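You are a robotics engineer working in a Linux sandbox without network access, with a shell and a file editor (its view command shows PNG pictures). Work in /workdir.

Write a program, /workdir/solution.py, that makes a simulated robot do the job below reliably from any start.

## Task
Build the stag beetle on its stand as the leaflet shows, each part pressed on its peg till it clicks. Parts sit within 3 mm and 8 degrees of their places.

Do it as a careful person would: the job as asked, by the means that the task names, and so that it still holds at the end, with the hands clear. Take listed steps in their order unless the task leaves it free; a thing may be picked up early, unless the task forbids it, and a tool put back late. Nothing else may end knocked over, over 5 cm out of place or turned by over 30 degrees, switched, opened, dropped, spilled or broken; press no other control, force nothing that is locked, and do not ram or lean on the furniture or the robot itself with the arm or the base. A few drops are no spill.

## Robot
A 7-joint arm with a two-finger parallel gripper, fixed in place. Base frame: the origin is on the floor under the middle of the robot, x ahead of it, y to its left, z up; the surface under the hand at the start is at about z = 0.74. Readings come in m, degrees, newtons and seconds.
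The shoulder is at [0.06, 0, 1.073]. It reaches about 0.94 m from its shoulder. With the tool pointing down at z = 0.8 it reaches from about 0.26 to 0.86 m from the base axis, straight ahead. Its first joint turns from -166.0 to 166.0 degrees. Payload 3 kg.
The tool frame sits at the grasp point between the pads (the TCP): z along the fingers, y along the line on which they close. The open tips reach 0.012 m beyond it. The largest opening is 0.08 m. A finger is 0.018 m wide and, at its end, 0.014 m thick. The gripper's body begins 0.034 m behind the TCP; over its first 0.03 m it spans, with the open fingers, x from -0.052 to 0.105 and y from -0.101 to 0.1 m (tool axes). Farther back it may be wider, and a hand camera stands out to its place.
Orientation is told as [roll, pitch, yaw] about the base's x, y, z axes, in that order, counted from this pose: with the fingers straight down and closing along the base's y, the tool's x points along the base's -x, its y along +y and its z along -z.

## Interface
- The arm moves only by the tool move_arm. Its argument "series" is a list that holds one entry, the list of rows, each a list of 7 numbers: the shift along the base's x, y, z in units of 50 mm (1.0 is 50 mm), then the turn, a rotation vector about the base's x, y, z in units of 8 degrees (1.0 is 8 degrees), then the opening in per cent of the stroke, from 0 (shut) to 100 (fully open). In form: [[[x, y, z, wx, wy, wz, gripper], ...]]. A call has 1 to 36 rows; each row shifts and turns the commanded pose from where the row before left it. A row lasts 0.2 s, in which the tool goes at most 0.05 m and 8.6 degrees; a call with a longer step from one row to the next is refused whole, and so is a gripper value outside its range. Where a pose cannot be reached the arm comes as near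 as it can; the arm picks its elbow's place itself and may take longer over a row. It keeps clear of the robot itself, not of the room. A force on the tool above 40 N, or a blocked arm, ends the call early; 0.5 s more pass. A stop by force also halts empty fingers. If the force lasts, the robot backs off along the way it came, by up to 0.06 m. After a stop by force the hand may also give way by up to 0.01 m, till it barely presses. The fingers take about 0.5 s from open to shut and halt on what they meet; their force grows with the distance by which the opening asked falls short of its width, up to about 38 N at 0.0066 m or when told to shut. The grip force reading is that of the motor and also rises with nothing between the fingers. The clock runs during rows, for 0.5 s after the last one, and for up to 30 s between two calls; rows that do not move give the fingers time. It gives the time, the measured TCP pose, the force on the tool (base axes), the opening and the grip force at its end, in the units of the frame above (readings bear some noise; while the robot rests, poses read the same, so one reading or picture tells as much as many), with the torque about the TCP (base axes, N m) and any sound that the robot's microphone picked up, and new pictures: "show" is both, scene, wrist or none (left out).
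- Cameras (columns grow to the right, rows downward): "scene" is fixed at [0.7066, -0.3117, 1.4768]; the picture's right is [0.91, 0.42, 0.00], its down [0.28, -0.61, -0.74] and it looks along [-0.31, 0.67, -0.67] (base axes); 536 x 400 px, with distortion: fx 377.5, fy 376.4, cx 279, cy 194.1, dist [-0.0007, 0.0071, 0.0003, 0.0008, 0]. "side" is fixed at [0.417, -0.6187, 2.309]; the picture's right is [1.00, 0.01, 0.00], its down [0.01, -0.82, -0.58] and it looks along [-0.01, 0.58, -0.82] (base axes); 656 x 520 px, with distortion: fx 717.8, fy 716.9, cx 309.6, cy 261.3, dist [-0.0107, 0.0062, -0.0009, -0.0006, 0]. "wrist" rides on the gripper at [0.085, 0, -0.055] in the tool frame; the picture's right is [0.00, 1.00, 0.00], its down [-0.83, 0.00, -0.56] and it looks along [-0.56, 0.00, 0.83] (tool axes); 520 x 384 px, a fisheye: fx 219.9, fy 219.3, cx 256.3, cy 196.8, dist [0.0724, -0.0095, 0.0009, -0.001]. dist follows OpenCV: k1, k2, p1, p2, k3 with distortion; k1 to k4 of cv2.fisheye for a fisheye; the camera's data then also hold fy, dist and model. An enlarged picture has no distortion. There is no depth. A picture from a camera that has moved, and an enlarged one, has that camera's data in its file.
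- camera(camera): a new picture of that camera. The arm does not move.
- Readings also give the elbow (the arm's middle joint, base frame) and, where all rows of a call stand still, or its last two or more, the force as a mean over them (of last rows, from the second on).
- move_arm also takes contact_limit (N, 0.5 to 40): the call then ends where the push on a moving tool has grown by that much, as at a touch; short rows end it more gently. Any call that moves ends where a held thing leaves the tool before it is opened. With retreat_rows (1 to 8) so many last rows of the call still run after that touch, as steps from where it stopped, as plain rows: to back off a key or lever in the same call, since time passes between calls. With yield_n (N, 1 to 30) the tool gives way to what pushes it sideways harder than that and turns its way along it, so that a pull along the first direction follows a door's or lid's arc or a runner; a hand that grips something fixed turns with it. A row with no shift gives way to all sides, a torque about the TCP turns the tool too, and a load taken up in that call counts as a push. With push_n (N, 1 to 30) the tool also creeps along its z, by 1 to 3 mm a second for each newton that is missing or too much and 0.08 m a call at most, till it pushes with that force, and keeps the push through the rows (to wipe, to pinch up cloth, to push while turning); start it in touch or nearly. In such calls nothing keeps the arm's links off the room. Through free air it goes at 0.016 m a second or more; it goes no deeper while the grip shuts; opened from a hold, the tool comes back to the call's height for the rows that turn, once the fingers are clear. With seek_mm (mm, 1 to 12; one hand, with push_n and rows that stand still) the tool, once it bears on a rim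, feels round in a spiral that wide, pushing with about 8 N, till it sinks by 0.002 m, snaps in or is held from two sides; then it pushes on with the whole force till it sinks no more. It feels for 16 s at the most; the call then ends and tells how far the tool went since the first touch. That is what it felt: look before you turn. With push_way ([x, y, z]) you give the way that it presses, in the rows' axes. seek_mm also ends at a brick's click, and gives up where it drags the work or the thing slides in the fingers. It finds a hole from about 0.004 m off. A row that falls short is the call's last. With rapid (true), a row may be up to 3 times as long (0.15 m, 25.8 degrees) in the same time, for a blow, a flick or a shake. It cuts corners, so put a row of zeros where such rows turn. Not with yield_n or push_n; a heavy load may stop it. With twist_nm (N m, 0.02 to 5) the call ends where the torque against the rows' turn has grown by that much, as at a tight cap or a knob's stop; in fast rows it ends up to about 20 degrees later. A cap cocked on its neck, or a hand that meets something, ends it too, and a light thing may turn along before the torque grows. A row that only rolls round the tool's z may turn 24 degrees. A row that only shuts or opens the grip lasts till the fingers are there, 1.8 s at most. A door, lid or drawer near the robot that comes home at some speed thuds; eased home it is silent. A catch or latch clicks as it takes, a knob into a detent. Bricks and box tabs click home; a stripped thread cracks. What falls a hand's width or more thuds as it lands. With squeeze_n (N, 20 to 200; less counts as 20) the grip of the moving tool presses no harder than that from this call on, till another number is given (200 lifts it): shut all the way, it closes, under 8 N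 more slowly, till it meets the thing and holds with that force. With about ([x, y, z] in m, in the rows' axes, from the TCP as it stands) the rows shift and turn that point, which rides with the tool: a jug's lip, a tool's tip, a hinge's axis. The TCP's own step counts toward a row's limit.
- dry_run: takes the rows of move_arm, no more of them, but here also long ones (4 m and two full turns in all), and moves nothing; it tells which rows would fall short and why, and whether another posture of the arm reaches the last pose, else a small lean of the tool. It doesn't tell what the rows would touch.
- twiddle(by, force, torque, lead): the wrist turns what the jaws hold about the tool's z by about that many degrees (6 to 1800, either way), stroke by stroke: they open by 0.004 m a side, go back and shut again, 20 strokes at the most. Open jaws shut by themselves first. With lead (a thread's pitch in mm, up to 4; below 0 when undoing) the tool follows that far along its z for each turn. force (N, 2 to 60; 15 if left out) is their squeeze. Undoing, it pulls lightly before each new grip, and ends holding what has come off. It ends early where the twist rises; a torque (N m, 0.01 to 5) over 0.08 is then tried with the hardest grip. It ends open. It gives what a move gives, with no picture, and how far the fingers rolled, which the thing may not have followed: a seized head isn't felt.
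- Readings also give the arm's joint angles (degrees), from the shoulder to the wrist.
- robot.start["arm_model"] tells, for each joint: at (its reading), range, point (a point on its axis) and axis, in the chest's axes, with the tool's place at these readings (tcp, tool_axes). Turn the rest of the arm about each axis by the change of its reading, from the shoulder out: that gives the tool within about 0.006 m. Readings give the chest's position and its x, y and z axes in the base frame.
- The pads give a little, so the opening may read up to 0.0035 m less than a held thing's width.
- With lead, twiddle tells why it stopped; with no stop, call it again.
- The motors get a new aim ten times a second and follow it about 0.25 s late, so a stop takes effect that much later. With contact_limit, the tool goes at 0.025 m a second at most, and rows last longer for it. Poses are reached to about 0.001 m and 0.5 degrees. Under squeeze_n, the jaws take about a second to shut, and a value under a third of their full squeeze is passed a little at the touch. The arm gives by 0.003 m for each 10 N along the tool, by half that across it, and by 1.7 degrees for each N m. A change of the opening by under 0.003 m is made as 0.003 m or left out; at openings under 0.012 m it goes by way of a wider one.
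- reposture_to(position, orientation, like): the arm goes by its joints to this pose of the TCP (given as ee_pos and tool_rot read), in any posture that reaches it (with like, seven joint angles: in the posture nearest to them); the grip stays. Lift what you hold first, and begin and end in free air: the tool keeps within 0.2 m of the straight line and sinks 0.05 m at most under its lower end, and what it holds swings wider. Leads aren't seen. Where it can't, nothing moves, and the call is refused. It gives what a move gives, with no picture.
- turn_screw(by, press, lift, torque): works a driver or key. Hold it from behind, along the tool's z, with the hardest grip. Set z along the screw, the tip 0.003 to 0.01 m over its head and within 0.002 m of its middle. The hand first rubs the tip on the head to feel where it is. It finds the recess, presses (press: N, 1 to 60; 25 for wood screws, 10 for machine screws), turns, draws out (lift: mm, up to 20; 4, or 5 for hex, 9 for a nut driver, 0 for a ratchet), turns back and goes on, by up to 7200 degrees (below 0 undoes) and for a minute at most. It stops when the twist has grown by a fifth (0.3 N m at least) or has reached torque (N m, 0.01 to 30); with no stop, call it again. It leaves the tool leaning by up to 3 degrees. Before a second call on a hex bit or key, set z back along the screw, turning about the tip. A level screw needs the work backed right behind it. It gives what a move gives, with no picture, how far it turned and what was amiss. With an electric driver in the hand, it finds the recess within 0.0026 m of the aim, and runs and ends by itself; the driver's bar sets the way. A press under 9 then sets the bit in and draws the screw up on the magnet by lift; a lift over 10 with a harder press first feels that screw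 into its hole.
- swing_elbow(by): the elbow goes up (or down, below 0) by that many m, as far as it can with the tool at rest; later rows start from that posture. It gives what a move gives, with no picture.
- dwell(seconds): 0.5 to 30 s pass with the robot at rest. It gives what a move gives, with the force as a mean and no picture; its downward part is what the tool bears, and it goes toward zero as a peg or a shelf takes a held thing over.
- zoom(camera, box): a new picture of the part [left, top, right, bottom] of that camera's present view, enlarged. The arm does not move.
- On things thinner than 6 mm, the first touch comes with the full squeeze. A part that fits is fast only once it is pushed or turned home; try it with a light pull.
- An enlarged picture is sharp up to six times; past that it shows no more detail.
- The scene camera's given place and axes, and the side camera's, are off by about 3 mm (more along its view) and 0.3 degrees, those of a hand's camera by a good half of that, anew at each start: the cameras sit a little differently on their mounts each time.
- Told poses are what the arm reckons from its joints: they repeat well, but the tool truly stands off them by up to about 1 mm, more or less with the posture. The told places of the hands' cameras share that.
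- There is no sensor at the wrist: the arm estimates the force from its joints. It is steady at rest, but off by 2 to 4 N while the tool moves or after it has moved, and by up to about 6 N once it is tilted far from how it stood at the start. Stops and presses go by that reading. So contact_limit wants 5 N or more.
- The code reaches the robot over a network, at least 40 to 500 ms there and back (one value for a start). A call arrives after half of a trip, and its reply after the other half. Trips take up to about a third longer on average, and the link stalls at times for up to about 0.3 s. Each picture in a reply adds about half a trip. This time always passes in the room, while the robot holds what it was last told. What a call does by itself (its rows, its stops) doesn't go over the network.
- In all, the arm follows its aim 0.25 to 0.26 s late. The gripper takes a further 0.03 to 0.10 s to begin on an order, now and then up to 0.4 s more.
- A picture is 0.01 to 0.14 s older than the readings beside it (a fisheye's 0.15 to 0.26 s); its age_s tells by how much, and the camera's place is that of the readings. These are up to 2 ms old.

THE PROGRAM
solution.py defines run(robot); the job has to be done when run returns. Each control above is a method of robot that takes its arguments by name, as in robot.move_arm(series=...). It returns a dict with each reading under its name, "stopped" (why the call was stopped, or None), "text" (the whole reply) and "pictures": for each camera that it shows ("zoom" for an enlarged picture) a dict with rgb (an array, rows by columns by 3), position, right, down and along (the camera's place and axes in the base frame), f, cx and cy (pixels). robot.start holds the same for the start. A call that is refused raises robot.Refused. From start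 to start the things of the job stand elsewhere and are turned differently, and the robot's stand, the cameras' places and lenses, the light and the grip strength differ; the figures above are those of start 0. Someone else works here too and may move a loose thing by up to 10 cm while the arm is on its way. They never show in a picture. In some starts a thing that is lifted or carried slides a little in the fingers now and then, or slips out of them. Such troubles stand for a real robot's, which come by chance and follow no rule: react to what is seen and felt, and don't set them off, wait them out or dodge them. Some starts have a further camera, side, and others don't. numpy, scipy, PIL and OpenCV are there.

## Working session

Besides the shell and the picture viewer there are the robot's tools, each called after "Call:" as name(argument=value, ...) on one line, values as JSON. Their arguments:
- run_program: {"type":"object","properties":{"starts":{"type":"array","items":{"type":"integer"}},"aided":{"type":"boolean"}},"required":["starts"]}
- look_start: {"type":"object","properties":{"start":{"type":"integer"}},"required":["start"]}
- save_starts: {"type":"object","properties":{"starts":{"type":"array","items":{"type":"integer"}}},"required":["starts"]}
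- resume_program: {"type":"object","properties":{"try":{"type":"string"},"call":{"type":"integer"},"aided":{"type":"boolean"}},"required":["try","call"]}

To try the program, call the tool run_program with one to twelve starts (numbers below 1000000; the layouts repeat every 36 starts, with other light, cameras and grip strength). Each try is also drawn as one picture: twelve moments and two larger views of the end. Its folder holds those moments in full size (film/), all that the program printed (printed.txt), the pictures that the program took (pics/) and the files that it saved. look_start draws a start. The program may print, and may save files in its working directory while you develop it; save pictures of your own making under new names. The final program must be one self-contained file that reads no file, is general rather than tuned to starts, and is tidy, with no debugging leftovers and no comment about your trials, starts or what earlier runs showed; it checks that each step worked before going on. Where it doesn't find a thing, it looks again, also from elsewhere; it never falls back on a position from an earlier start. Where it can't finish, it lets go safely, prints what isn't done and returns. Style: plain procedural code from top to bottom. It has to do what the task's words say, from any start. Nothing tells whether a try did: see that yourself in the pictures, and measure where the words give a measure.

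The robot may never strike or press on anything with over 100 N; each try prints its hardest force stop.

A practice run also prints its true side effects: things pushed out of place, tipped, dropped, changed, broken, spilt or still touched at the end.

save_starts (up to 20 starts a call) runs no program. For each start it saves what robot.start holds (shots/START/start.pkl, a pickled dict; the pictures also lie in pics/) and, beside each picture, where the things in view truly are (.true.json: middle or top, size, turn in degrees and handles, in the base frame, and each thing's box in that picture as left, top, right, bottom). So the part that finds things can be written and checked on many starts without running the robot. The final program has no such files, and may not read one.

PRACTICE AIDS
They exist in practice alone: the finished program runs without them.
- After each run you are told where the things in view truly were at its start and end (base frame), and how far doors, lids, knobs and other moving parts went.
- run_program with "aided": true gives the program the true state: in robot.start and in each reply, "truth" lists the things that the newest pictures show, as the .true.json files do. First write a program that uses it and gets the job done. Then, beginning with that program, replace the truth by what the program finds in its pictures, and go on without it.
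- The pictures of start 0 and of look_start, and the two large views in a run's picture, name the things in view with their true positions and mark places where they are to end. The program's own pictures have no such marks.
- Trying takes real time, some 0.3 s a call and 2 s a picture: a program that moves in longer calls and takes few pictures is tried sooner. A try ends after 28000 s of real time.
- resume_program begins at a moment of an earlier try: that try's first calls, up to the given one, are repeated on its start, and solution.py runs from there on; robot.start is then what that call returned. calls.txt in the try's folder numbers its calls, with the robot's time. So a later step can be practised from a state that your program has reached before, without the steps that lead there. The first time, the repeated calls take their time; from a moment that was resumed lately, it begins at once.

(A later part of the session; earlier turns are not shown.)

```bash
cd /workdir && cat src/c_*.py src/d_*.py
```

```text
# ---------------------------------------------------------------- cameras

def view_of(picture):
    """A picture with its camera's told pose, and a softened copy in which edges are sought."""
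    view = dict(picture)
    u, _, v = np.linalg.svd(np.array([picture["right"], picture["down"], picture["along"]]).T)
    view["pose"] = pose(*np.array(picture["position"]) * 1000)
    view["pose"][:3, :3] = u @ v
    view["soft"] = np.sqrt(cv2.GaussianBlur(picture["rgb"].astype(np.float32), (0, 0), 0.8) + 25)
    return view


def project(view, points):
    q = apply(inverse(view["pose"]), points)
    if view.get("model") == "fisheye":
        r = np.hypot(q[..., 0], q[..., 1]) + 1e-9
        a = np.arctan2(r, q[..., 2])
        scale = a * np.polyval(list(view["dist"])[3::-1] + [1], a * a) / r
    else:
        scale = 1 / np.maximum(q[..., 2], 1)
    return q[..., :2] * (scale * view["f"])[..., None] + (view["cx"], view["cy"])


def rays(view, pixels):
    way = np.c_[(pixels - (view["cx"], view["cy"])) / view["f"], np.ones(len(pixels))]
    return way / np.linalg.norm(way, axis=1, keepdims=True) @ view["pose"][:3, :3].T


def in_picture(view, pixels, border=0):
    return ((pixels >= border) & (pixels < np.array(view["rgb"].shape[1::-1]) - 1 - border)).all(-1)


def sample(image, pixels):
    pixels = pixels.astype(np.float32)
    return cv2.remap(image, pixels[..., 0], pixels[..., 1], cv2.INTER_LINEAR, borderMode=cv2.BORDER_REPLICATE)


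def plane_grid(xs, ys, z=0.0):
    x, y = np.meshgrid(xs, ys)
    return np.stack([x, y, np.full(x.shape, z)], -1)


def top_view(view, points):
    """The picture's colours at a grid of points, and where the picture covers them."""
    pixels = project(view, points)
    return sample(view["rgb"], pixels).astype(np.float32), in_picture(view, pixels)


def find_mat(pictures):
    """The pose of the pale mat with wood around it: x along the table, y towards the wall."""
    x, y = np.meshgrid(np.arange(-480, 481, 6), np.arange(-186, 241, 6))
    inner = (abs(x) < 420) & (abs(y) < 150)
    rim = inner & ((abs(x) > 390) | (abs(y) > 120))
    strips = ((abs(x) > 436) & (abs(x) < 452) & (abs(y) < 160)) | ((y < -164) & (y > -178))
    back = (y > 166) & ((abs(x) > 240) | (y < 178))
    pattern = (strips / strips.sum() + back / back.sum() - rim / rim.sum() - inner / inner.sum()).astype(np.float32)
    views = [view_of(pictures[name]) for name in ("scene", "wrist")]
    grid = plane_grid(np.arange(-1000, 1000, 6), np.arange(100, 1050, 6))
    best = (-np.inf, None)
    for yaw in range(-200, 21, 2):
        frame = pose(0, 0, TABLE, yaw)
        points, total = apply(frame, grid), 0
        for view in views:
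            rgb, seen = top_view(view, points)
            way = points - view["pose"][:3, 3]
            seen &= way @ view["pose"][:3, 2] > 0.35 * np.linalg.norm(way, axis=-1)
            if seen.any():
                warm = np.log((rgb[..., 0] + 10) / (rgb[..., 2] + 10))
                wood = np.clip((warm - np.percentile(warm[seen], 25)) / 0.5, 0, 1)
                total = total + cv2.matchTemplate(np.where(seen, wood - 0.3, 0).astype(np.float32), pattern,
                                                  cv2.TM_CCORR)
        if np.ndim(total):
            _, score, _, (u, v) = cv2.minMaxLoc(total)
            if score > best[0]:
                best = (score, frame @ pose(*grid[v, u] + (480, 186, 0)))
    return best[1]


# ---------------------------------------------------------------- fitting shapes to pictures
# A scene is a list of (shape name, pose).

# Log of red over green, log of green over blue and log brightness, against the mat; then the hue's tolerance.
PAINTS = {"black": (0.09, 0.01, -1.0, 0.1), "brown": (0.19, 0.05, -0.75, 0.07), "rust": (0.42, 0.11, -0.85, 0.11),
          "wood": (0.26, 0.3, -0.3, 0.07), "amber": (0.25, 0.48, -0.22, 0.1), "yellow": (0.17, 0.56, -0.1, 0.14),
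          "red": (0.78, 0.04, -0.55, 0.2), "blue": (-0.22, -0.43, -0.45, 0.17), "green": (-0.43, 0.4, -0.65, 0.18),
          "white": (0.08, 0.02, -0.1, 0.1), "label": (0.15, 0.5, -0.1, 0.16)}
ROUND_WEIGHT = 0.15
BRIGHTNESS = {"": -0.15, **{colour: paint[2] for colour, paint in PAINTS.items()}}


def first_hit(view, pixels, scene):
    """The distance to the nearest solid behind each pixel, and that solid's colour."""
    depth, colours = np.full(len(pixels), np.inf), np.full(len(pixels), "", "U6")
    ways = rays(view, pixels)
    for name, T in scene:
        eye, way = apply(inverse(T), view["pose"][:3, 3]), ways @ T[:3, :3]
        for s in SHAPES[name]:
            off = s["middle"] - eye
            near = np.flatnonzero(off @ off - (way @ off) ** 2 < s["radius"] ** 2)
            if len(near):
                slope = way[near] @ s["planes"][:, :3].T + 1e-12
                reach = -(s["planes"][:, :3] @ eye + s["planes"][:, 3]) / slope
                enter = np.where(slope < 0, reach, 0).max(1)
                hit = (enter < np.where(slope > 0, reach, np.inf).min(1)) & (enter < depth[near])
                depth[near[hit]], colours[near[hit]] = enter[hit], s["colour"]
    return depth, colours


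def outline(view, name, T, others=(), step=3.0):
    """Points of the shape where the picture should show an edge, their normals, and their kinds.

    A kind is whether the picture gets brighter along the normal, and whether the edge is of a block or a peg.
    """
    points, normals, colours, square = [], [], [], []
    for s in SHAPES[name]:
        pixels = project(view, apply(T, s["corners"]))
        if (pixels.max(0) < 0).any() or (pixels.min(0) > view["rgb"].shape[1::-1]).any():
            continue
        a = cv2.convexHull(pixels.astype(np.float32), returnPoints=False)[:, 0]
        b = np.roll(a, -1)
        side = pixels[b] - pixels[a]
        length = np.linalg.norm(side, axis=1) + 1e-9
        ends = np.cumsum(length)
        along = np.arange(step / 2, min(ends[-1], 6000), step)
        k = np.searchsorted(ends, along)
        share = (1 - (ends[k] - along) / length[k])[:, None]
        points += list(s["corners"][a[k]] * (1 - share) + s["corners"][b[k]] * share)
        normals += list(side[k, ::-1] * (1, -1) / length[k, None])
        colours += [s["colour"]] * len(k)
        square += [s["square"]] * len(k)
    points, normals, colours = np.reshape(points, (-1, 3)), np.reshape(normals, (-1, 2)), np.array(colours, "U6")
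    placed = apply(T, points)
    pixels, distance = project(view, placed), np.linalg.norm(placed - view["pose"][:3, 3], axis=1)
    depth, beyond = first_hit(view, pixels + normals * (0.4 * view["f"] / distance)[:, None], [(name, T), *others])
    keep = (depth > distance - 1.5) & (beyond != colours) & (colours != "wood") & in_picture(view, pixels, 4)
    rise = np.array([BRIGHTNESS.get(b, np.nan) - BRIGHTNESS.get(a, np.nan) for a, b in zip(colours, beyond)])
    return points[keep], normals[keep], np.c_[1 * (rise > 0.42) - (rise < -0.42), square][keep]


def edge_strength(view, pixels, normals, kinds, offsets):
    """The colour step across each outline point's normal, at offsets half a pixel apart."""
    if not len(pixels):
        return np.zeros((0, len(offsets)))
    offsets = np.r_[offsets[0] - 0.5, offsets, offsets[-1] + 0.5]
    line = pixels[:, None] + normals[:, None] * offsets[None, :, None]
    aside = (normals[:, ::-1] * (1.5, -1.5))[:, None]
    profile = (sample(view["soft"], line) + sample(view["soft"], line + aside) + sample(view["soft"], line - aside)) / 3
    step = profile[:, 2:] - profile[:, :-2]
    return np.linalg.norm(step, axis=2) * (step.sum(2) * kinds[:, :1] >= 0)


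def nearest_edges(view, name, T, others, radius):
    """Outline points, their normals, the pixels of the edges near them, and their weights (0 with no edge)."""
    points, normals, kinds = outline(view, name, T, others)
    pixels = project(view, apply(T, points))
    offsets = np.arange(-radius - 0.5, radius + 0.6, 0.5)
    strength = edge_strength(view, pixels, normals, kinds, offsets)
    k = np.clip((strength * np.exp(-0.8 * (offsets / radius) ** 2)).argmax(1), 1, len(offsets) - 2)
    rows = np.arange(len(k))
    for _ in range(2):
        k = np.clip(k + np.argmax([strength[rows, k + d] for d in (-1, 0, 1)], axis=0) - 1, 1, len(offsets) - 2)
    before, peak, after = (strength[rows, k + d] for d in (-1, 0, 1))
    offset = offsets[k] + 0.5 * np.clip(0.5 * (before - after) / np.minimum(before - 2 * peak + after, -1e-6), -1, 1)
    found = (peak >= np.maximum(before, after)) & (peak > 0.25)
    return points, normals, pixels + normals * offset[:, None], found * np.where(kinds[:, 1], 1, ROUND_WEIGHT)


def rough_alignment(setup, spread):
    """Tries many values of the unknowns, each up to its spread from zero, for the most outline on edges."""
    x = np.zeros(len(spread))
    outlines = [outline(*item, 5.0) for item in setup(x)]

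    def offsets(x):
        return np.concatenate([(project(view, apply(T, points)) * normals).sum(1)
                               for (view, _, T, _), (points, normals, _) in zip(setup(x), outlines)])

    slopes = np.stack([(offsets(d) - offsets(x)) / 1e-3 for d in 1e-3 * np.eye(len(x))], 1)
    if not len(slopes):
        return x
    reach = int(np.clip(np.percentile(abs(slopes) @ spread, 90), 3, 70))
    strength = np.vstack([edge_strength(view, project(view, apply(T, points)), normals, kinds,
                                        np.arange(-reach, reach + 0.1, 0.5))
                          for (view, _, T, _), (points, normals, kinds) in zip(setup(x), outlines)])
    chance, weight = np.random.default_rng(0), 1 + 2 * np.vstack([kinds[:, 1:] for _, _, kinds in outlines])
    for scale in (1, 0.4, 0.15):
        votes = ndimage.gaussian_filter1d(weight * strength / (strength + 2), 0.16 * reach * scale)
        tries = x + chance.uniform(-scale, scale, (1500, len(x))) * spread
        k = np.clip(2 * (tries @ slopes.T + reach) + 0.5, 0, 4 * reach).astype(int)
        x = tries[votes[np.arange(len(votes)), k].sum(1).argmax()]
    return x


def align(setup, spread, radii, search=None):
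    """Finds the unknowns, each about its spread from zero, that put the outlines on the edges.

    setup(unknowns) gives a list of (view, shape name, pose, other things in the scene).
    """
    spread = np.asarray(spread, float)
    x = rough_alignment(setup, np.asarray(search, float)) if search else np.zeros(len(spread))
    for radius in radii:
        matches = [nearest_edges(*item, radius) for item in setup(x)]

        def misses(x):
            return np.concatenate([((project(view, apply(T, points)) - edges) * normals).sum(1)
                                   for (view, _, T, _), (points, normals, edges, _) in zip(setup(x), matches)])

        miss, trust = misses(x), np.concatenate([match[3] for match in matches])
        slopes = np.stack([(misses(x + d) - miss) / 1e-3 for d in 1e-3 * np.eye(len(x))], 1)
        step = np.zeros(len(x))
        for softness in (0.6, 0.4, 0.3, 0.3):
            weight = trust / (1 + ((miss + slopes @ step) / (softness * radius)) ** 2) ** 2 / radius ** 2
            step = -np.linalg.solve(slopes.T @ (slopes * weight[:, None]) + np.diag(spread ** -2),
                                    slopes.T @ (weight * miss) + x / spread ** 2)
        x = x + step
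    return x


# ---------------------------------------------------------------- reach and room

TABLE = 740.0
SHOULDER = np.array([60.0, 0.0, 1073.0])
UPPER_ARM, FOREARM = 326.6, 392.8

# Boxes in the tool frame, as (x0, x1, y0, y1, z0, z1).
HAND = [(-19, 19, -101, 101, -70, -34), (-25, 25, -104, 104, -125, -70), (-33, 33, -90, 90, -145, -98),
        (-33, 33, -55, 55, -100, -70), (-52, -19, -17, 17, -80, -36), (72, 110, -14, 14, -85, -47),
        (25, 75, -6, 6, -100, -62), (-46, 46, -22, 22, -280, -100), (-22, 22, -46, 46, -280, -100),
        (-37, 37, -37, 37, -280, -100)]


def posture(T):
    """The wrist's centre, its distance from the shoulder, and the last joint's angle, with the elbow up."""
    flange, down = apply(T, (0, 0, -207)), T[:3, 2]
    forearm = flange - SHOULDER
    for _ in range(3):
        out = forearm - (forearm @ down) * down
        out /= np.linalg.norm(out)
        wrist = flange - 88 * out
        span = np.linalg.norm(wrist - SHOULDER)
        line = (wrist - SHOULDER) / span
        up = np.array([0, 0, 1.0]) - line[2] * line
        bend = np.arccos(np.clip((FOREARM ** 2 + span ** 2 - UPPER_ARM ** 2) / (2 * FOREARM * span), -1, 1)) - 0.21
        forearm = np.cos(bend) * line - np.sin(bend) * up / np.linalg.norm(up)
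    return wrist, span, wrap(np.degrees(np.arctan2(out @ T[:3, 1], -out @ T[:3, 0])) + 45) - 45


def reachable(T):
    _, span, last_joint = posture(T)
    return 208 < span < 706 and -203 < last_joint < 113


def box_gap(points, box):
    """The least distance of the points from a box; below zero where one is inside."""
    if not len(points):
        return np.inf
    low, high = np.array(box[0::2]), np.array(box[1::2])
    out = np.maximum(low - points, points - high)
    gap = out.max(1)
    close = gap < gap.min() * 1.5
    return gap.min() if gap.min() <= 0 else np.linalg.norm(np.maximum(out[close], 0), axis=1).min()


def box_corners(boxes):
    return np.array([(x, y, z) for b in boxes for x in b[0:2] for y in b[2:4] for z in b[4:6]], float)


HAND_CORNERS = box_corners(HAND)


def finger_boxes(narrowest, widest):
    """The room that the fingers take between two openings."""
    a, b = narrowest / 2, widest / 2
    right = [(-9, 9, a, b + 14, -6, 12), (-10, 10, a, b + 20, -14, -6), (-11, 11, a, b + 26, -34, -14)]
    return right + [(x0, x1, -y1, -y0, z0, z1) for x0, x1, y0, y1, z0, z1 in right]


def things_as_points(job, without=()):
    return np.vstack([np.zeros((0, 3))] + [apply(T, SURFACES[name]) for name, T in job["poses"].items()
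                                           if name not in without])


def obstacles(job, without=()):
    return np.vstack([things_as_points(job, without), job["room"]])


def near(points, middle, radius):
    return points[(abs(points[:, 0] - middle[0]) < radius) & (abs(points[:, 1] - middle[1]) < radius)]


def hand_gap(job, T, points):
    """How far the hand and the wrist keep from the points, the wall and the table."""
    mat, wrist = job["mat"], posture(T)[0]
    corners = apply(T, HAND_CORNERS)
    points = points[points[:, 2] > min(corners[:, 2].min() - 25, wrist[2] - 90)]
    local = apply(inverse(T), near(points, apply(T, (0, 0, -120)), 230))
    local = local[(abs(local[:, :2]) < 135).all(1) & (local[:, 2] < -5) & (local[:, 2] > -310)]
    return min(min(box_gap(local, box) for box in HAND),
               np.linalg.norm((near(points, wrist, 140) - wrist) * (1, 1, 1.5), axis=1).min(initial=140) - 105,
               job["wall"] - apply(inverse(mat), corners)[:, 1].max(),
               job["wall"] - apply(inverse(mat), wrist)[1] - 105,
               corners[:, 2].min() - mat[2, 3] + 3)


def boxes_gap(job, T, boxes, points):
    """How far boxes in the tool frame keep from the points and the wall."""
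    corners = apply(T, box_corners(boxes))
    points = points[((points > corners.min(0) - 20) & (points < corners.max(0) + 20)).all(1)]
    local = apply(inverse(T), points)
    return min(20, *(box_gap(local, box) for box in boxes),
               job["wall"] - apply(inverse(job["mat"]), corners)[:, 1].max())


# ---------------------------------------------------------------- moving

def note(job, reply):
    T = pose(*np.array(reply["ee_pos"]) * 1000)
    T[:3, :3] = Rotation.from_euler("xyz", reply["tool_rot"], degrees=True).as_matrix()
    job["tool"], job["width"] = T @ DOWN, reply["grip_width"] * 1000
    job["force"] = np.array(reply.get("mean force", reply["wrist_force"]))


def between(A, B, step=40.0):
    """Poses from A to B, turning the way that the last joint allows."""
    ends = []
    for T in (A, B):
        upright = T @ DOWN
        yaw = yaw_of(upright)
        turned = np.degrees(np.arctan2(T[1, 3], T[0, 3] - SHOULDER[0])) - posture(T)[2]
        ends.append(np.r_[T[:3, 3], turned + wrap(yaw - turned), rotation_of(upright @ pose(yaw=-yaw))])
    a, b = ends
    n = int(np.ceil(max(np.linalg.norm((b - a)[:3]) / step, np.linalg.norm((b - a)[3:]) / 7.5, 1)))
    return [twist(v[:3], v[4:]) @ pose(yaw=v[3]) @ DOWN for v in np.linspace(a, b, n + 1)[1:]]


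def move(job, targets, opening=None, rest=0, step=40.0, **options):
    """Goes through the poses and rests some rows. Tells whether nothing stopped the arm."""
    if opening is not None:
        job["opening"] = float(np.clip(opening, 0, 80))
    path = [job["aim"]]
    for target in targets:
        path += between(path[-1], target, step)
    path += path[-1:] * rest
    rows = [[*map(float, (b - a)[:3, 3] / 50), *map(float, rotation_of(b @ inverse(a)) / 8), job["opening"] / 0.8]
            for a, b in zip(path, path[1:])]
    for first in range(0, len(rows), 36):
        reply = job["robot"].move_arm(series=[rows[first:first + 36]], **options)
        note(job, reply)
        job["clicked"] |= "snap" in str(reply.get("heard", ""))
        if reply["stopped"] or "out of reach" in reply["text"]:
            job["aim"] = job["tool"]
            return False
    job["aim"] = path[-1]
    return True


def led(job, T):
    """The pose to ask for so that the tool, which trails its aim a little, comes to T."""
    return pose(*np.clip((job["aim"] - job["tool"])[:3, 3], (-1.2, -1.2, -2.6), 1.2)) @ T


def travel(job, target, opening=None, rest=2):
    """Goes to a pose by the shortest of a few routes that keeps clear of everything."""
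    points = np.vstack([things_as_points(job, [job["held"]])[::4], job["room"]])
    boxes = finger_boxes(0, max(job["width"], opening or 0))
    if job["held"]:
        load = apply(job["in hand"], SURFACES[job["held"]])
        boxes.append(np.c_[load.min(0), load.max(0)].ravel())

    def gap(T):
        return min(hand_gap(job, T, points), boxes_gap(job, T, boxes, points)) if posture(T)[1] < 712 else -1

    def inwards(T, height, inset):
        x, y, z = apply(inverse(job["mat"]), T[:3, 3])
        place = (np.clip(x, inset - 520, 520 - inset), min(y, 220 - inset), max(z, height))
        return pose(*apply(job["mat"], place) - T[:3, 3]) @ T

    needed = min(15, 0.8 * gap(job["aim"]), 0.8 * gap(target))
    best = (-np.inf, None)
    for height, inset in ((0, 0), (110, 0), (110, 130), (130, 220), (200, 130), (200, 260), (300, 260)):
        route = [inwards(T, height, inset) for T in (job["aim"], target)] + [target] if height else [target]
        least = np.inf
        for T in [T for a, b in zip([job["aim"]] + route, route) for T in between(a, b, 25)]:
            least = min(least, gap(T))
            if least <= best[0]:
                break
        if least > best[0]:
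            best = (least, route)
        if least >= needed:
            break
    return best[0] > min(2, needed) and move(job, best[1], opening, rest)


def wrist_view(job, T):
    return {**job["lens"], "pose": T @ job["mount"]}


def disc(middle, radius):
    ring = np.radians(np.arange(0, 360, 30))
    return middle + radius * np.c_[np.cos(ring), np.sin(ring), 0 * ring]


def photograph(job, points):
    """An enlarged picture from the hand's camera of the part of its view that holds the points."""
    pixels = project(wrist_view(job, job["tool"]), points)
    size = np.array(job["lens"]["rgb"].shape[1::-1])
    middle, half = (pixels.max(0) + pixels.min(0)) / 2, np.clip(np.ptp(pixels, axis=0) / 2, 44, 160)
    middle = np.clip(middle, 44, size - 44)
    box = np.r_[np.maximum(middle - half, 0), np.minimum(middle + half, size)]
    view = view_of(job["robot"].zoom(camera="wrist", box=[int(v) for v in box])["pictures"]["zoom"])
    view["pose"] = view["pose"] @ job["correction"]
    view["fingers"] = [("finger", job["tool"] @ pose(yaw=yaw) @ pose(y=job["width"] / 2)) for yaw in (0, 180)]
    expose(view, job["cast"])
    return view


def look_at(job, point, radius, distance, yaw=None, slant=0.0):
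    """Photographs a disc around a point from as near to straight above as there is room for."""
    mat = job["mat"]
    yaw = yaw_of(job["aim"] @ DOWN) if yaw is None else yaw
    inward = np.r_[SHOULDER[:2] - point[:2], 0]
    sides = [inward / np.linalg.norm(inward), -mat[:3, 1]]
    half_angle = np.degrees(np.arctan(radius / distance))
    choices = []
    for turn in range(-180, 180, 20):
        for lean in (-10, 0, 10, 18, 26):
            T = hand_pose(0, 0, 0, yaw + turn, lean)
            eye = (T @ job["mount"])[:3, 3]
            for off in (0, 10, 20, 30, 40):
                for side in sides[:1 + (off > 0)]:
                    way = side * np.tan(np.radians(off)) + (0, 0, 1)
                    way = way - pose(yaw=yaw + turn)[:3, 0] * np.tan(np.radians(slant))
                    way /= np.linalg.norm(way)
                    x, y, z = -way @ (T @ job["mount"])[:3, :3]
                    if -46 + half_angle < np.degrees(np.arctan2(y, z)) < 13 - half_angle * 0.7 and abs(x) < 0.5:
                        cost = off + 0.12 * abs(turn) + 0.1 * abs(lean) + 10 * np.hypot(x, y)
                        choices.append((cost, pose(*point + way * distance - eye) @ T))
    points = np.vstack([things_as_points(job, [job["held"]])[::4], job["room"]])
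    tries = 0
    for _, T in sorted(choices, key=lambda c: c[0]):
        if (reachable(T) and hand_gap(job, T, points) > 20
                and boxes_gap(job, T, finger_boxes(0, 80), points) > 12):
            if travel(job, T):
                return photograph(job, disc(point, radius))
            tries += 1
            if tries == 4:
                break
    return None
```

```bash
cd /workdir && cat src/e_*.py src/f_*.py
```

```text
# ---------------------------------------------------------------- recognising parts

# The darkness of the words STAG BEETLE, in cells 1 mm wide and 2 mm high.
LETTERING = ["26353447351482115433411265461472332732332562447100273230",
             "26762149113568149113311176472482401934100560038000193400",
             "34363148225117526435611175373472242832411561047224273240"]


def tones(rgb, white):
    r, g, b = np.moveaxis(np.log(rgb / white + 0.08), -1, 0)
    return np.stack([r - g, g - b, (r + g + b) / 3], -1)


def expose(view, cast):
    """Notes the colour that the mat has in this picture, going by the mat and the wood in it."""
    rgb = cv2.resize(view["rgb"], None, fx=0.2, fy=0.2, interpolation=cv2.INTER_AREA).reshape(-1, 3)
    view["white"] = cast * np.percentile(rgb.mean(1), 80)
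    for _ in range(2):
        t = tones(rgb, view["white"])
        level = np.r_[t[(abs(t[:, :2]) < 0.045).all(1), 2] - 0.08,
                      t[(abs(t[:, :2] - PAINTS["wood"][:2]) < 0.07).all(1), 2] + 0.28]
        if len(level) > 100:
            view["white"] = view["white"] * np.exp(np.percentile(level, 60))


def likeness(t, colour):
    hue_a, hue_b, light, tolerance = PAINTS[colour]
    hue = ((t[..., 0] - hue_a) ** 2 + (t[..., 1] - hue_b) ** 2) / tolerance ** 2
    alike = np.exp(-0.5 * hue - 0.5 * (np.maximum(abs(t[..., 2] - light) - 0.2, 0) / 0.25) ** 2)
    glare = 0.8 * (t[..., 2] > 0.17) if colour == "label" else 0
    return np.maximum(alike, glare)


def middle_of(name):
    return (SURFACES[name].max(0) + SURFACES[name].min(0)) / 2


def radius_of(name):
    return np.linalg.norm(SURFACES[name] - middle_of(name), axis=1).max()


def painted_points(view, name, T, others=()):
    """For each colour of the shape, pixels well inside its visible patches."""
    pixels = project(view, apply(T, SURFACES[name]))
    low, high = pixels.min(0).clip(0, 2000), pixels.max(0).clip(1, 2000)
    step = max(np.sqrt(np.prod(high - low)) / 90, 0.5)
    grid = plane_grid(np.arange(low[0], high[0] + step, step), np.arange(low[1], high[1] + step, step))[..., :2]
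    depth, colours = first_hit(view, grid.reshape(-1, 2), [(name, T)])
    colours[first_hit(view, grid.reshape(-1, 2), others)[0] < depth] = ""
    patches = {}
    for colour in sorted(set(colours) & set(PAINTS)):
        patch = (colours.reshape(grid.shape[:2]) == colour) & in_picture(view, grid)
        inside = grid[cv2.erode(patch.astype(np.uint8), np.ones((3, 3)), borderValue=0) > 0]
        if len(inside) > 3:
            patches[colour] = inside
    return patches


def edge_share(view, name, T, others=()):
    """The share of the outline that lies on edges, and the length of outline in view, in mm."""
    scale = view["f"] / np.linalg.norm(apply(T, middle_of(name)) - view["pose"][:3, 3])
    slack = max(0.55 * scale, 1.0)
    points, _, edges, weight = nearest_edges(view, name, T, others, np.ceil(2 * slack))
    miss = np.linalg.norm(project(view, apply(T, points)) - edges, axis=1)
    return np.exp(-0.5 * (miss[weight > 0] / slack) ** 2).sum() / max(len(miss), 1), 3 * len(miss) / scale


def agreement(view, name, T, others=()):
    """How well the picture shows the shape at this pose, from 0 to 1."""
    paint = [likeness(tones(sample(view["rgb"], pixels[None, ::len(pixels) // 500 + 1]), view["white"]), colour).mean()
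             for colour, pixels in painted_points(view, name, T, others).items()]
    if not paint:
        return 0.0
    return edge_share(view, name, T, others)[0] * np.sqrt(np.mean(np.minimum(np.array(paint) / 0.6, 1)))


def settle(views, name, T, others=(), reach=7.0):
    """Fits the place and the turn of a shape that lies flat, from a pose up to the reach off."""
    middle = pose(*middle_of(name))

    def moved(x):
        return T @ middle @ pose(x[0], x[1], 0, x[2]) @ inverse(middle)

    spread = (reach, reach, reach * 40 / radius_of(name))
    return moved(align(lambda x: [(v, name, moved(x), [*others, *v["fingers"]]) for v in views],
                       spread, (4, 3, 2), spread))


def template(name):
    """The top view as marks: (channel, weight, x, y), where a channel is a colour or an edge's direction."""
    middle = middle_of(name)
    view = {"pose": pose(*middle + (0, 0, 1000)) @ DOWN, "f": 2000.0, "cx": 300, "cy": 300,
            "rgb": np.zeros((600, 600, 3))}
    points, normals, _ = outline(view, name, np.eye(4))
    picked = np.linspace(0, len(points) - 1, 44).astype(int)
    marks = [(np.degrees(np.arctan2(ny, -nx)), 0.5 / 44, *(p - middle)[:2])
             for p, (nx, ny) in zip(points[picked], normals[picked])]
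    patches = painted_points(view, name, np.eye(4))
    for colour, pixels in patches.items():
        n = int(np.clip(np.sqrt(len(pixels)) / 2, 6, 18))
        picked = np.random.default_rng(0).choice(len(pixels), n)
        marks += [(colour, 0.5 / len(patches) / n, (300 - u) / 2, (v - 300) / 2) for u, v in pixels[picked]]
    return marks


def channels(view, points):
    """Maps of each colour's likeness and each edge direction, at every second point of a 1 mm grid."""
    rgb, seen = top_view(view, points)
    seen &= ~np.isfinite(first_hit(view, project(view, points[::4, ::4]).reshape(-1, 2), view["fingers"])[0]).reshape(
        points[::4, ::4].shape[:2]).repeat(4, 0).repeat(4, 1)[:len(seen), :seen.shape[1]]
    t = tones(cv2.GaussianBlur(rgb, (0, 0), 0.7), view["white"]).astype(np.float32)
    maps = {colour: cv2.dilate(likeness(t, colour) * seen, np.ones((3, 3))) for colour in PAINTS}
    gx, gy = (cv2.Sobel(t * np.float32([1.5, 1.5, 1]), -1, *d) / 8 for d in ((1, 0), (0, 1)))
    xx, yy, xy = (gx * gx).sum(-1), (gy * gy).sum(-1), (gx * gy).sum(-1)
    strength, direction = np.clip(np.sqrt(xx + yy) / 0.08 - 0.2, 0, 1) * seen, np.arctan2(2 * xy, xx - yy)
    for k in range(12):
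        fits = np.exp(6 * (np.cos(direction - np.radians(30 * k)) - 1))
        maps[k] = cv2.dilate((strength * fits).astype(np.float32), np.ones((4, 4)))
    return {key: np.pad((image[::2, ::2] * 255).astype(np.uint16), 90) for key, image in maps.items()}


def candidates(view, mat, templates):
    """For each name, the few (score, pose) at which its top view fits the picture best."""
    height, width = view["rgb"].shape[:2]
    way, eye = rays(view, np.array([(0, 0), (width, 0), (0, height), (width, height)])), view["pose"][:3, 3]
    ground = apply(inverse(mat), eye + way * ((mat[2, 3] - eye[2]) / np.minimum(way[:, 2], -0.3))[:, None])[:, :2]
    low, high = np.maximum(ground.min(0), (-680, -230)), np.minimum(ground.max(0), (680, 280))
    found, maps = {name: [] for name in templates}, {}
    if (high - low < 20).any():
        return found
    for name, marks in templates.items():
        level = {"stand": 37, "name plate": 12}.get(name, 18 if name in MIDDLE_PARTS else 7)
        grid = plane_grid(np.arange(low[0], high[0]), np.arange(low[1], high[1]), level)
        if level not in maps:
            maps[level] = channels(view, apply(mat, grid))
        grid = grid[::2, ::2]
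        rows, columns = grid.shape[:2]
        peaks = []
        for yaw in range(0, 360, 5 if radius_of(name) > 45 else 8):
            total = np.zeros((rows, columns), np.uint16)
            spots = 90 + np.round(apply(pose(yaw=yaw), [(*m[2:], 0) for m in marks]) / 2).astype(int)
            for (key, weight, _, _), (u, v, _) in zip(marks, spots):
                key = key if key in PAINTS else round((key + yaw) / 15) % 12
                total += maps[level][key][v:v + rows, u:u + columns] * round(weight * 220)
            for _ in range(2):
                _, score, _, (u, v) = cv2.minMaxLoc(total)
                peaks.append((score / 255 / 220, *grid[v, u, :2], yaw))
                cv2.circle(total, (u, v), 10, 0, -1)
        kept = []
        for peak in sorted(peaks, reverse=True):
            if len(kept) < 4 and all(np.hypot(*np.subtract(peak, k)[1:3]) > 15 or abs(wrap(peak[3] - k[3])) > 25
                                     for k in kept):
                kept.append(peak)
        found[name] = [(score, mat @ pose(x, y, 0, yaw) @ pose(*-middle_of(name)[:2])) for score, x, y, yaw in kept]
    return found


def lettering_match(view, T):
    """How well the name plate's words read the right way up at this pose, from -1 to 1."""
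    label = top_view(view, apply(T, plane_grid(np.arange(-30, 30, 0.25), np.arange(5, -5, -0.25), 15)))[0]
    words = np.array([[int(c) for c in row] for row in LETTERING], np.float32).repeat(8, 0).repeat(4, 1)
    return cv2.matchTemplate(cv2.GaussianBlur(-label.sum(-1), (0, 0), 1.5), words, cv2.TM_CCOEFF_NORMED).max()


def overlap(name, T, other, U):
    """Whether two things would lie in the same place."""
    if np.linalg.norm(apply(T, middle_of(name)) - apply(U, middle_of(other))) > radius_of(name) + radius_of(other):
        return False
    a, b = ({*map(tuple, apply(V, SURFACES[n])[:, :2] // 3)} for n, V in ((name, T), (other, U)))
    return len(a & b) > 0.4 * min(len(a), len(b))


def recognise(views, mat, names, known):
    """The poses of those named things that the pictures show, apart from where the known things lie."""
    rough, templates = {name: [] for name in names}, {name: template(name) for name in names}
    for view in views:
        for name, found in candidates(view, mat, templates).items():
            rough[name] += [(score, T, view) for score, T in found]
    rated = []
    for name in names:
        free = [c for c in rough[name] if not any(overlap(name, c[1], *thing) for thing in known.items())]
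        for _, T, view in sorted(free, key=lambda c: -c[0])[:8]:
            T = settle([view], name, T)
            if name == "name plate":
                T = max(T, T @ pose(yaw=180), key=lambda U: lettering_match(view, U))
            rated.append((agreement(view, name, T, view["fingers"]), name, T))
    poses = {}
    for score, name, T in sorted(rated, key=lambda r: -r[0]):
        if score > 0.45 and name not in poses and not any(overlap(name, T, *thing) for thing in poses.items()):
            poses[name] = T
    return poses


# ---------------------------------------------------------------- getting to know the table

WALL = 268.0


def leaflet(xs, foot):
    """Points on a tent-shaped leaflet whose front foot runs through the (xs, foot) of the mat's frame."""
    heights = np.arange(0, 301, 8)
    front = [(x, y + 0.145 * z, z) for x, y in zip(xs[::2], foot[::2]) for z in heights]
    ends = [(xs[k], y, z) for k in (0, -1) for z in heights for y in np.arange(foot[k] + 0.145 * z, WALL, 8)]
    return np.array(front + ends)


def begin(robot):
    """The job's state, with a cautious guess of the room that holds until the room is measured."""
    job = {"robot": robot, "poses": {}, "fitted": [], "held": None, "correction": np.eye(4), "cast": np.ones(3),
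           "opening": 80.0, "wall": WALL - 18, "mat": find_mat(robot.start["pictures"]), "failed": [], "lost": set(),
           "pulled": 0.0, "clicked": False, "levels": [], "stand levels": []}
    shape_stand([])
    note(job, robot.start)
    job["aim"] = job["tool"]
    job["lens"] = view_of(robot.start["pictures"]["wrist"])
    job["mount"] = inverse(job["tool"]) @ job["lens"]["pose"]
    xs = np.arange(-800, 801, 8)
    beside = plane_grid(np.r_[-700:-470:20, 480:701:20], np.arange(-160, 200, 20), 200).reshape(-1, 3)
    job["room"] = apply(job["mat"], np.vstack([leaflet(xs, 0 * xs + 155), beside]))
    return job


def overview(job):
    """Pictures from high above all along the table, and of each end from two more places."""
    mat, views, ends = job["mat"], [], []
    side = np.sign(apply(inverse(mat), job["tool"][:3, 3])[0]) or 1
    for x in side * np.array([510, 350, 180, 0, -180, -350, -510]):
        view = look_at(job, apply(mat, (x, 35, 0)), 235, 400, yaw_of(mat) + 180)
        views += [view] if view else []
        if view and abs(x) > 500:
            ends.append([view])
            for shift in ((0, -75, 0), (-np.sign(x) * 65, 35, 0)):
                if travel(job, pose(*mat[:3, :3] @ shift) @ job["aim"]):
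                    ends[-1].append(photograph(job, disc(apply(mat, (1.05 * x, -10, 30)), 175)))
    return views, ends


def colour_cast(views, mat):
    """The mat's hue under this light."""
    grid = apply(mat, plane_grid(np.arange(-410, 411, 5), np.arange(-140, 141, 5)))
    colours = np.vstack([rgb[seen & (rgb.max(-1) < 250)] for rgb, seen in (top_view(view, grid) for view in views)])
    return np.median(colours / (colours.mean(1, keepdims=True) + 1e-6), axis=0)


def calibrate(job):
    """Finds how the camera really sits on the hand, and the table's height, from pictures of the bare stand."""
    stand = job["poses"]["stand"]
    views = [look_at(job, apply(stand, (0, 30, DECK)), 55, 190, yaw_of(stand) + turn, slant)
             for turn, slant in ((160, 32), (90, 0), (90, 38), (20, 32))]
    views = [view for view in views if view]
    if len(views) < 3:
        return False
    stand = settle(views, "stand", stand, reach=8)

    def setup(x):
        return [({**view, "pose": view["pose"] @ twist(x[:3], x[3:6])}, "stand", stand @ pose(*x[6:]), view["fingers"])
                for view in views]

    x = align(setup, (2, 2, 3, 0.2, 0.2, 0.2, 4, 4, 1, 2), (24, 18, 14, 10, 7, 5, 3, 2, 2))
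    if min(edge_share(*item)[0] for item in setup(x)) < 0.5:
        return False
    job["correction"] = job["correction"] @ twist(x[:3], x[3:6])
    job["poses"]["stand"] = stand @ pose(*x[6:])
    job["mat"][2, 3] = job["poses"]["stand"][2, 3]
    return True


def back_strip(views, mat, xs, ys):
    """Where some picture shows bare wood behind the mat, and where all of them show paper."""
    grid = apply(mat, plane_grid(xs, ys))
    wood = np.zeros(grid.shape[:2], bool)
    paper = ~wood
    for view in views:
        rgb, seen = top_view(view, grid)
        t = tones(rgb, view["white"])
        warm = (t[..., 0] > 0.14) & (t[..., 1] > 0.15)
        wood |= seen & warm
        paper &= ~seen | (~warm & (t[..., 2] > -0.8))
    return wood, paper


def find_wall(job, views):
    """Squares the mat's frame up with the line along which the wood ends."""
    xs, ys = np.r_[-530:-250:4, 250:530:4], np.arange(220, 300)
    wood = cv2.erode(back_strip(views, job["mat"], xs, ys)[0].astype(np.uint8), np.ones((9, 1)), anchor=(0, 8))
    edge = (wood * ys[:, None]).max(0)
    found = abs(edge - WALL) < 25
    if min(found[xs < 0].sum(), found[xs > 0].sum()) > 15:
        slope, middle = theilslopes(edge[found], xs[found], method="joint")[:2]
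        job["mat"] = job["mat"] @ pose(0, middle - WALL, 0, np.degrees(slope))
        job["wall"] = WALL - 2


def find_leaflets(views, mat):
    """Points on the leaflets that stand behind the mat."""
    xs, ys = np.arange(-720, 721, 4), np.arange(163, WALL)
    paper = back_strip(views, mat, xs, ys)[1]
    paper[-1] = True
    foot = ndimage.median_filter(ys[paper.argmax(0)], 3)
    standing = ndimage.binary_closing(foot < WALL - 25, np.ones(9))
    runs = ndimage.label(ndimage.binary_opening(standing, np.ones(22)) | (abs(xs) < 170) | (abs(xs) > 640))[0]
    points = []
    for run, in ndimage.find_objects(runs):
        x, y = xs[run], foot[run]
        slope = np.clip(theilslopes(y, x)[0], -0.07, 0.07) if x[0] < 0 < x[-1] else 0
        x_wider = np.arange(x[0] - 4, x[-1] + 5, 4)
        points.append(leaflet(x_wider, min(np.percentile(y - slope * x, 25), 200) - 3 + slope * x_wider))
    return apply(mat, np.vstack(points))


def edge_points(view, others, table):
    """The places of the picture's edges, found by matching it with the others height by height."""
    pixels = plane_grid(*(np.arange(0, n, 2) for n in view["rgb"].shape[1::-1]))[..., :2]
    way, eye = rays(view, pixels.reshape(-1, 2)).reshape(*pixels.shape[:2], 3), view["pose"][:3, 3]
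    corners, heights = ([0, 0, -1, -1], [0, -1, 0, -1]), np.arange(-8, 190, 2.0)

    def detail(image):
        return image - cv2.blur(image, (5, 5))

    def product(a, b):
        return cv2.blur((a * b).sum(-1), (5, 5))

    own = detail(sample(view["soft"], pixels))
    scores = np.zeros((len(heights), *pixels.shape[:2]), np.float32)
    for score, z in zip(scores, heights):
        plane = eye + way[corners] * ((table + z - eye[2]) / way[corners][:, 2:])
        for other in others:
            warp = cv2.getPerspectiveTransform(np.float32(project(other, plane)), np.float32(pixels[corners] / 2))
            theirs = detail(cv2.warpPerspective(other["soft"], warp, pixels.shape[1::-1]))
            score += 2 * product(own, theirs) / (product(own, own) + product(theirs, theirs) + 0.05) / len(others)
    best, z = scores.max(0), heights[scores.argmax(0)]
    rival = np.where(abs(heights[:, None, None] - z) > 12, scores, -1).max(0)
    sure = (best > 0.6) & (best > rival + 0.08) & ((own * own).sum(-1) > 0.7 * product(own, own)) & (z > 6)
    return eye + way[sure] * ((table + z[sure] - eye[2]) / way[sure][:, 2])[:, None]


def find_neighbours(job, views):
    """Points on the things that stand beside the mat, filled in down to the table."""
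    mat, parts = job["mat"], KDTree(things_as_points(job)[:, :2])
    clouds = [edge_points(view, [v for v in views if v is not view], mat[2, 3]) for view in views]
    points = np.vstack(clouds)
    seen_by = sum(KDTree(cloud).query(points)[0] < 5 for cloud in clouds)
    x, y, _ = apply(inverse(mat), points).T
    points = points[(seen_by > 1) & (abs(x) > 440) & (abs(y) < 170) & (parts.query(points[:, :2])[0] > 7)]
    tops = np.unique((points / 3).round() * 3, axis=0)
    columns = np.vstack([(tops / (3, 3, 9) - (0, 0, drop)).round() * (3, 3, 9) for drop in range(1, 21)])
    return np.vstack([tops, np.unique(columns[columns[:, 2] > mat[2, 3]], axis=0)])


def survey(job):
    """Finds the stand, the parts and what surrounds them. Tells whether the stand is there."""
    views, ends = overview(job)
    if not views:
        return False
    everything = views + [view for end in ends for view in end[1:]]
    job["cast"] = colour_cast(views, job["mat"])
    for view in everything:
        expose(view, job["cast"])
    job["poses"] = recognise(views, job["mat"], ["stand"], {})
    told = inverse(job["correction"])
    if not job["poses"] or not calibrate(job):
        return False
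    for view in everything:
        view["pose"] = view["pose"] @ told @ job["correction"]
    find_wall(job, views)
    job["poses"].update(recognise(views, job["mat"], ORDER, job["poses"]))
    job["room"] = np.vstack([find_leaflets(views, job["mat"])]
                            + [find_neighbours(job, end) for end in ends if len(end) > 1])
    return True
```

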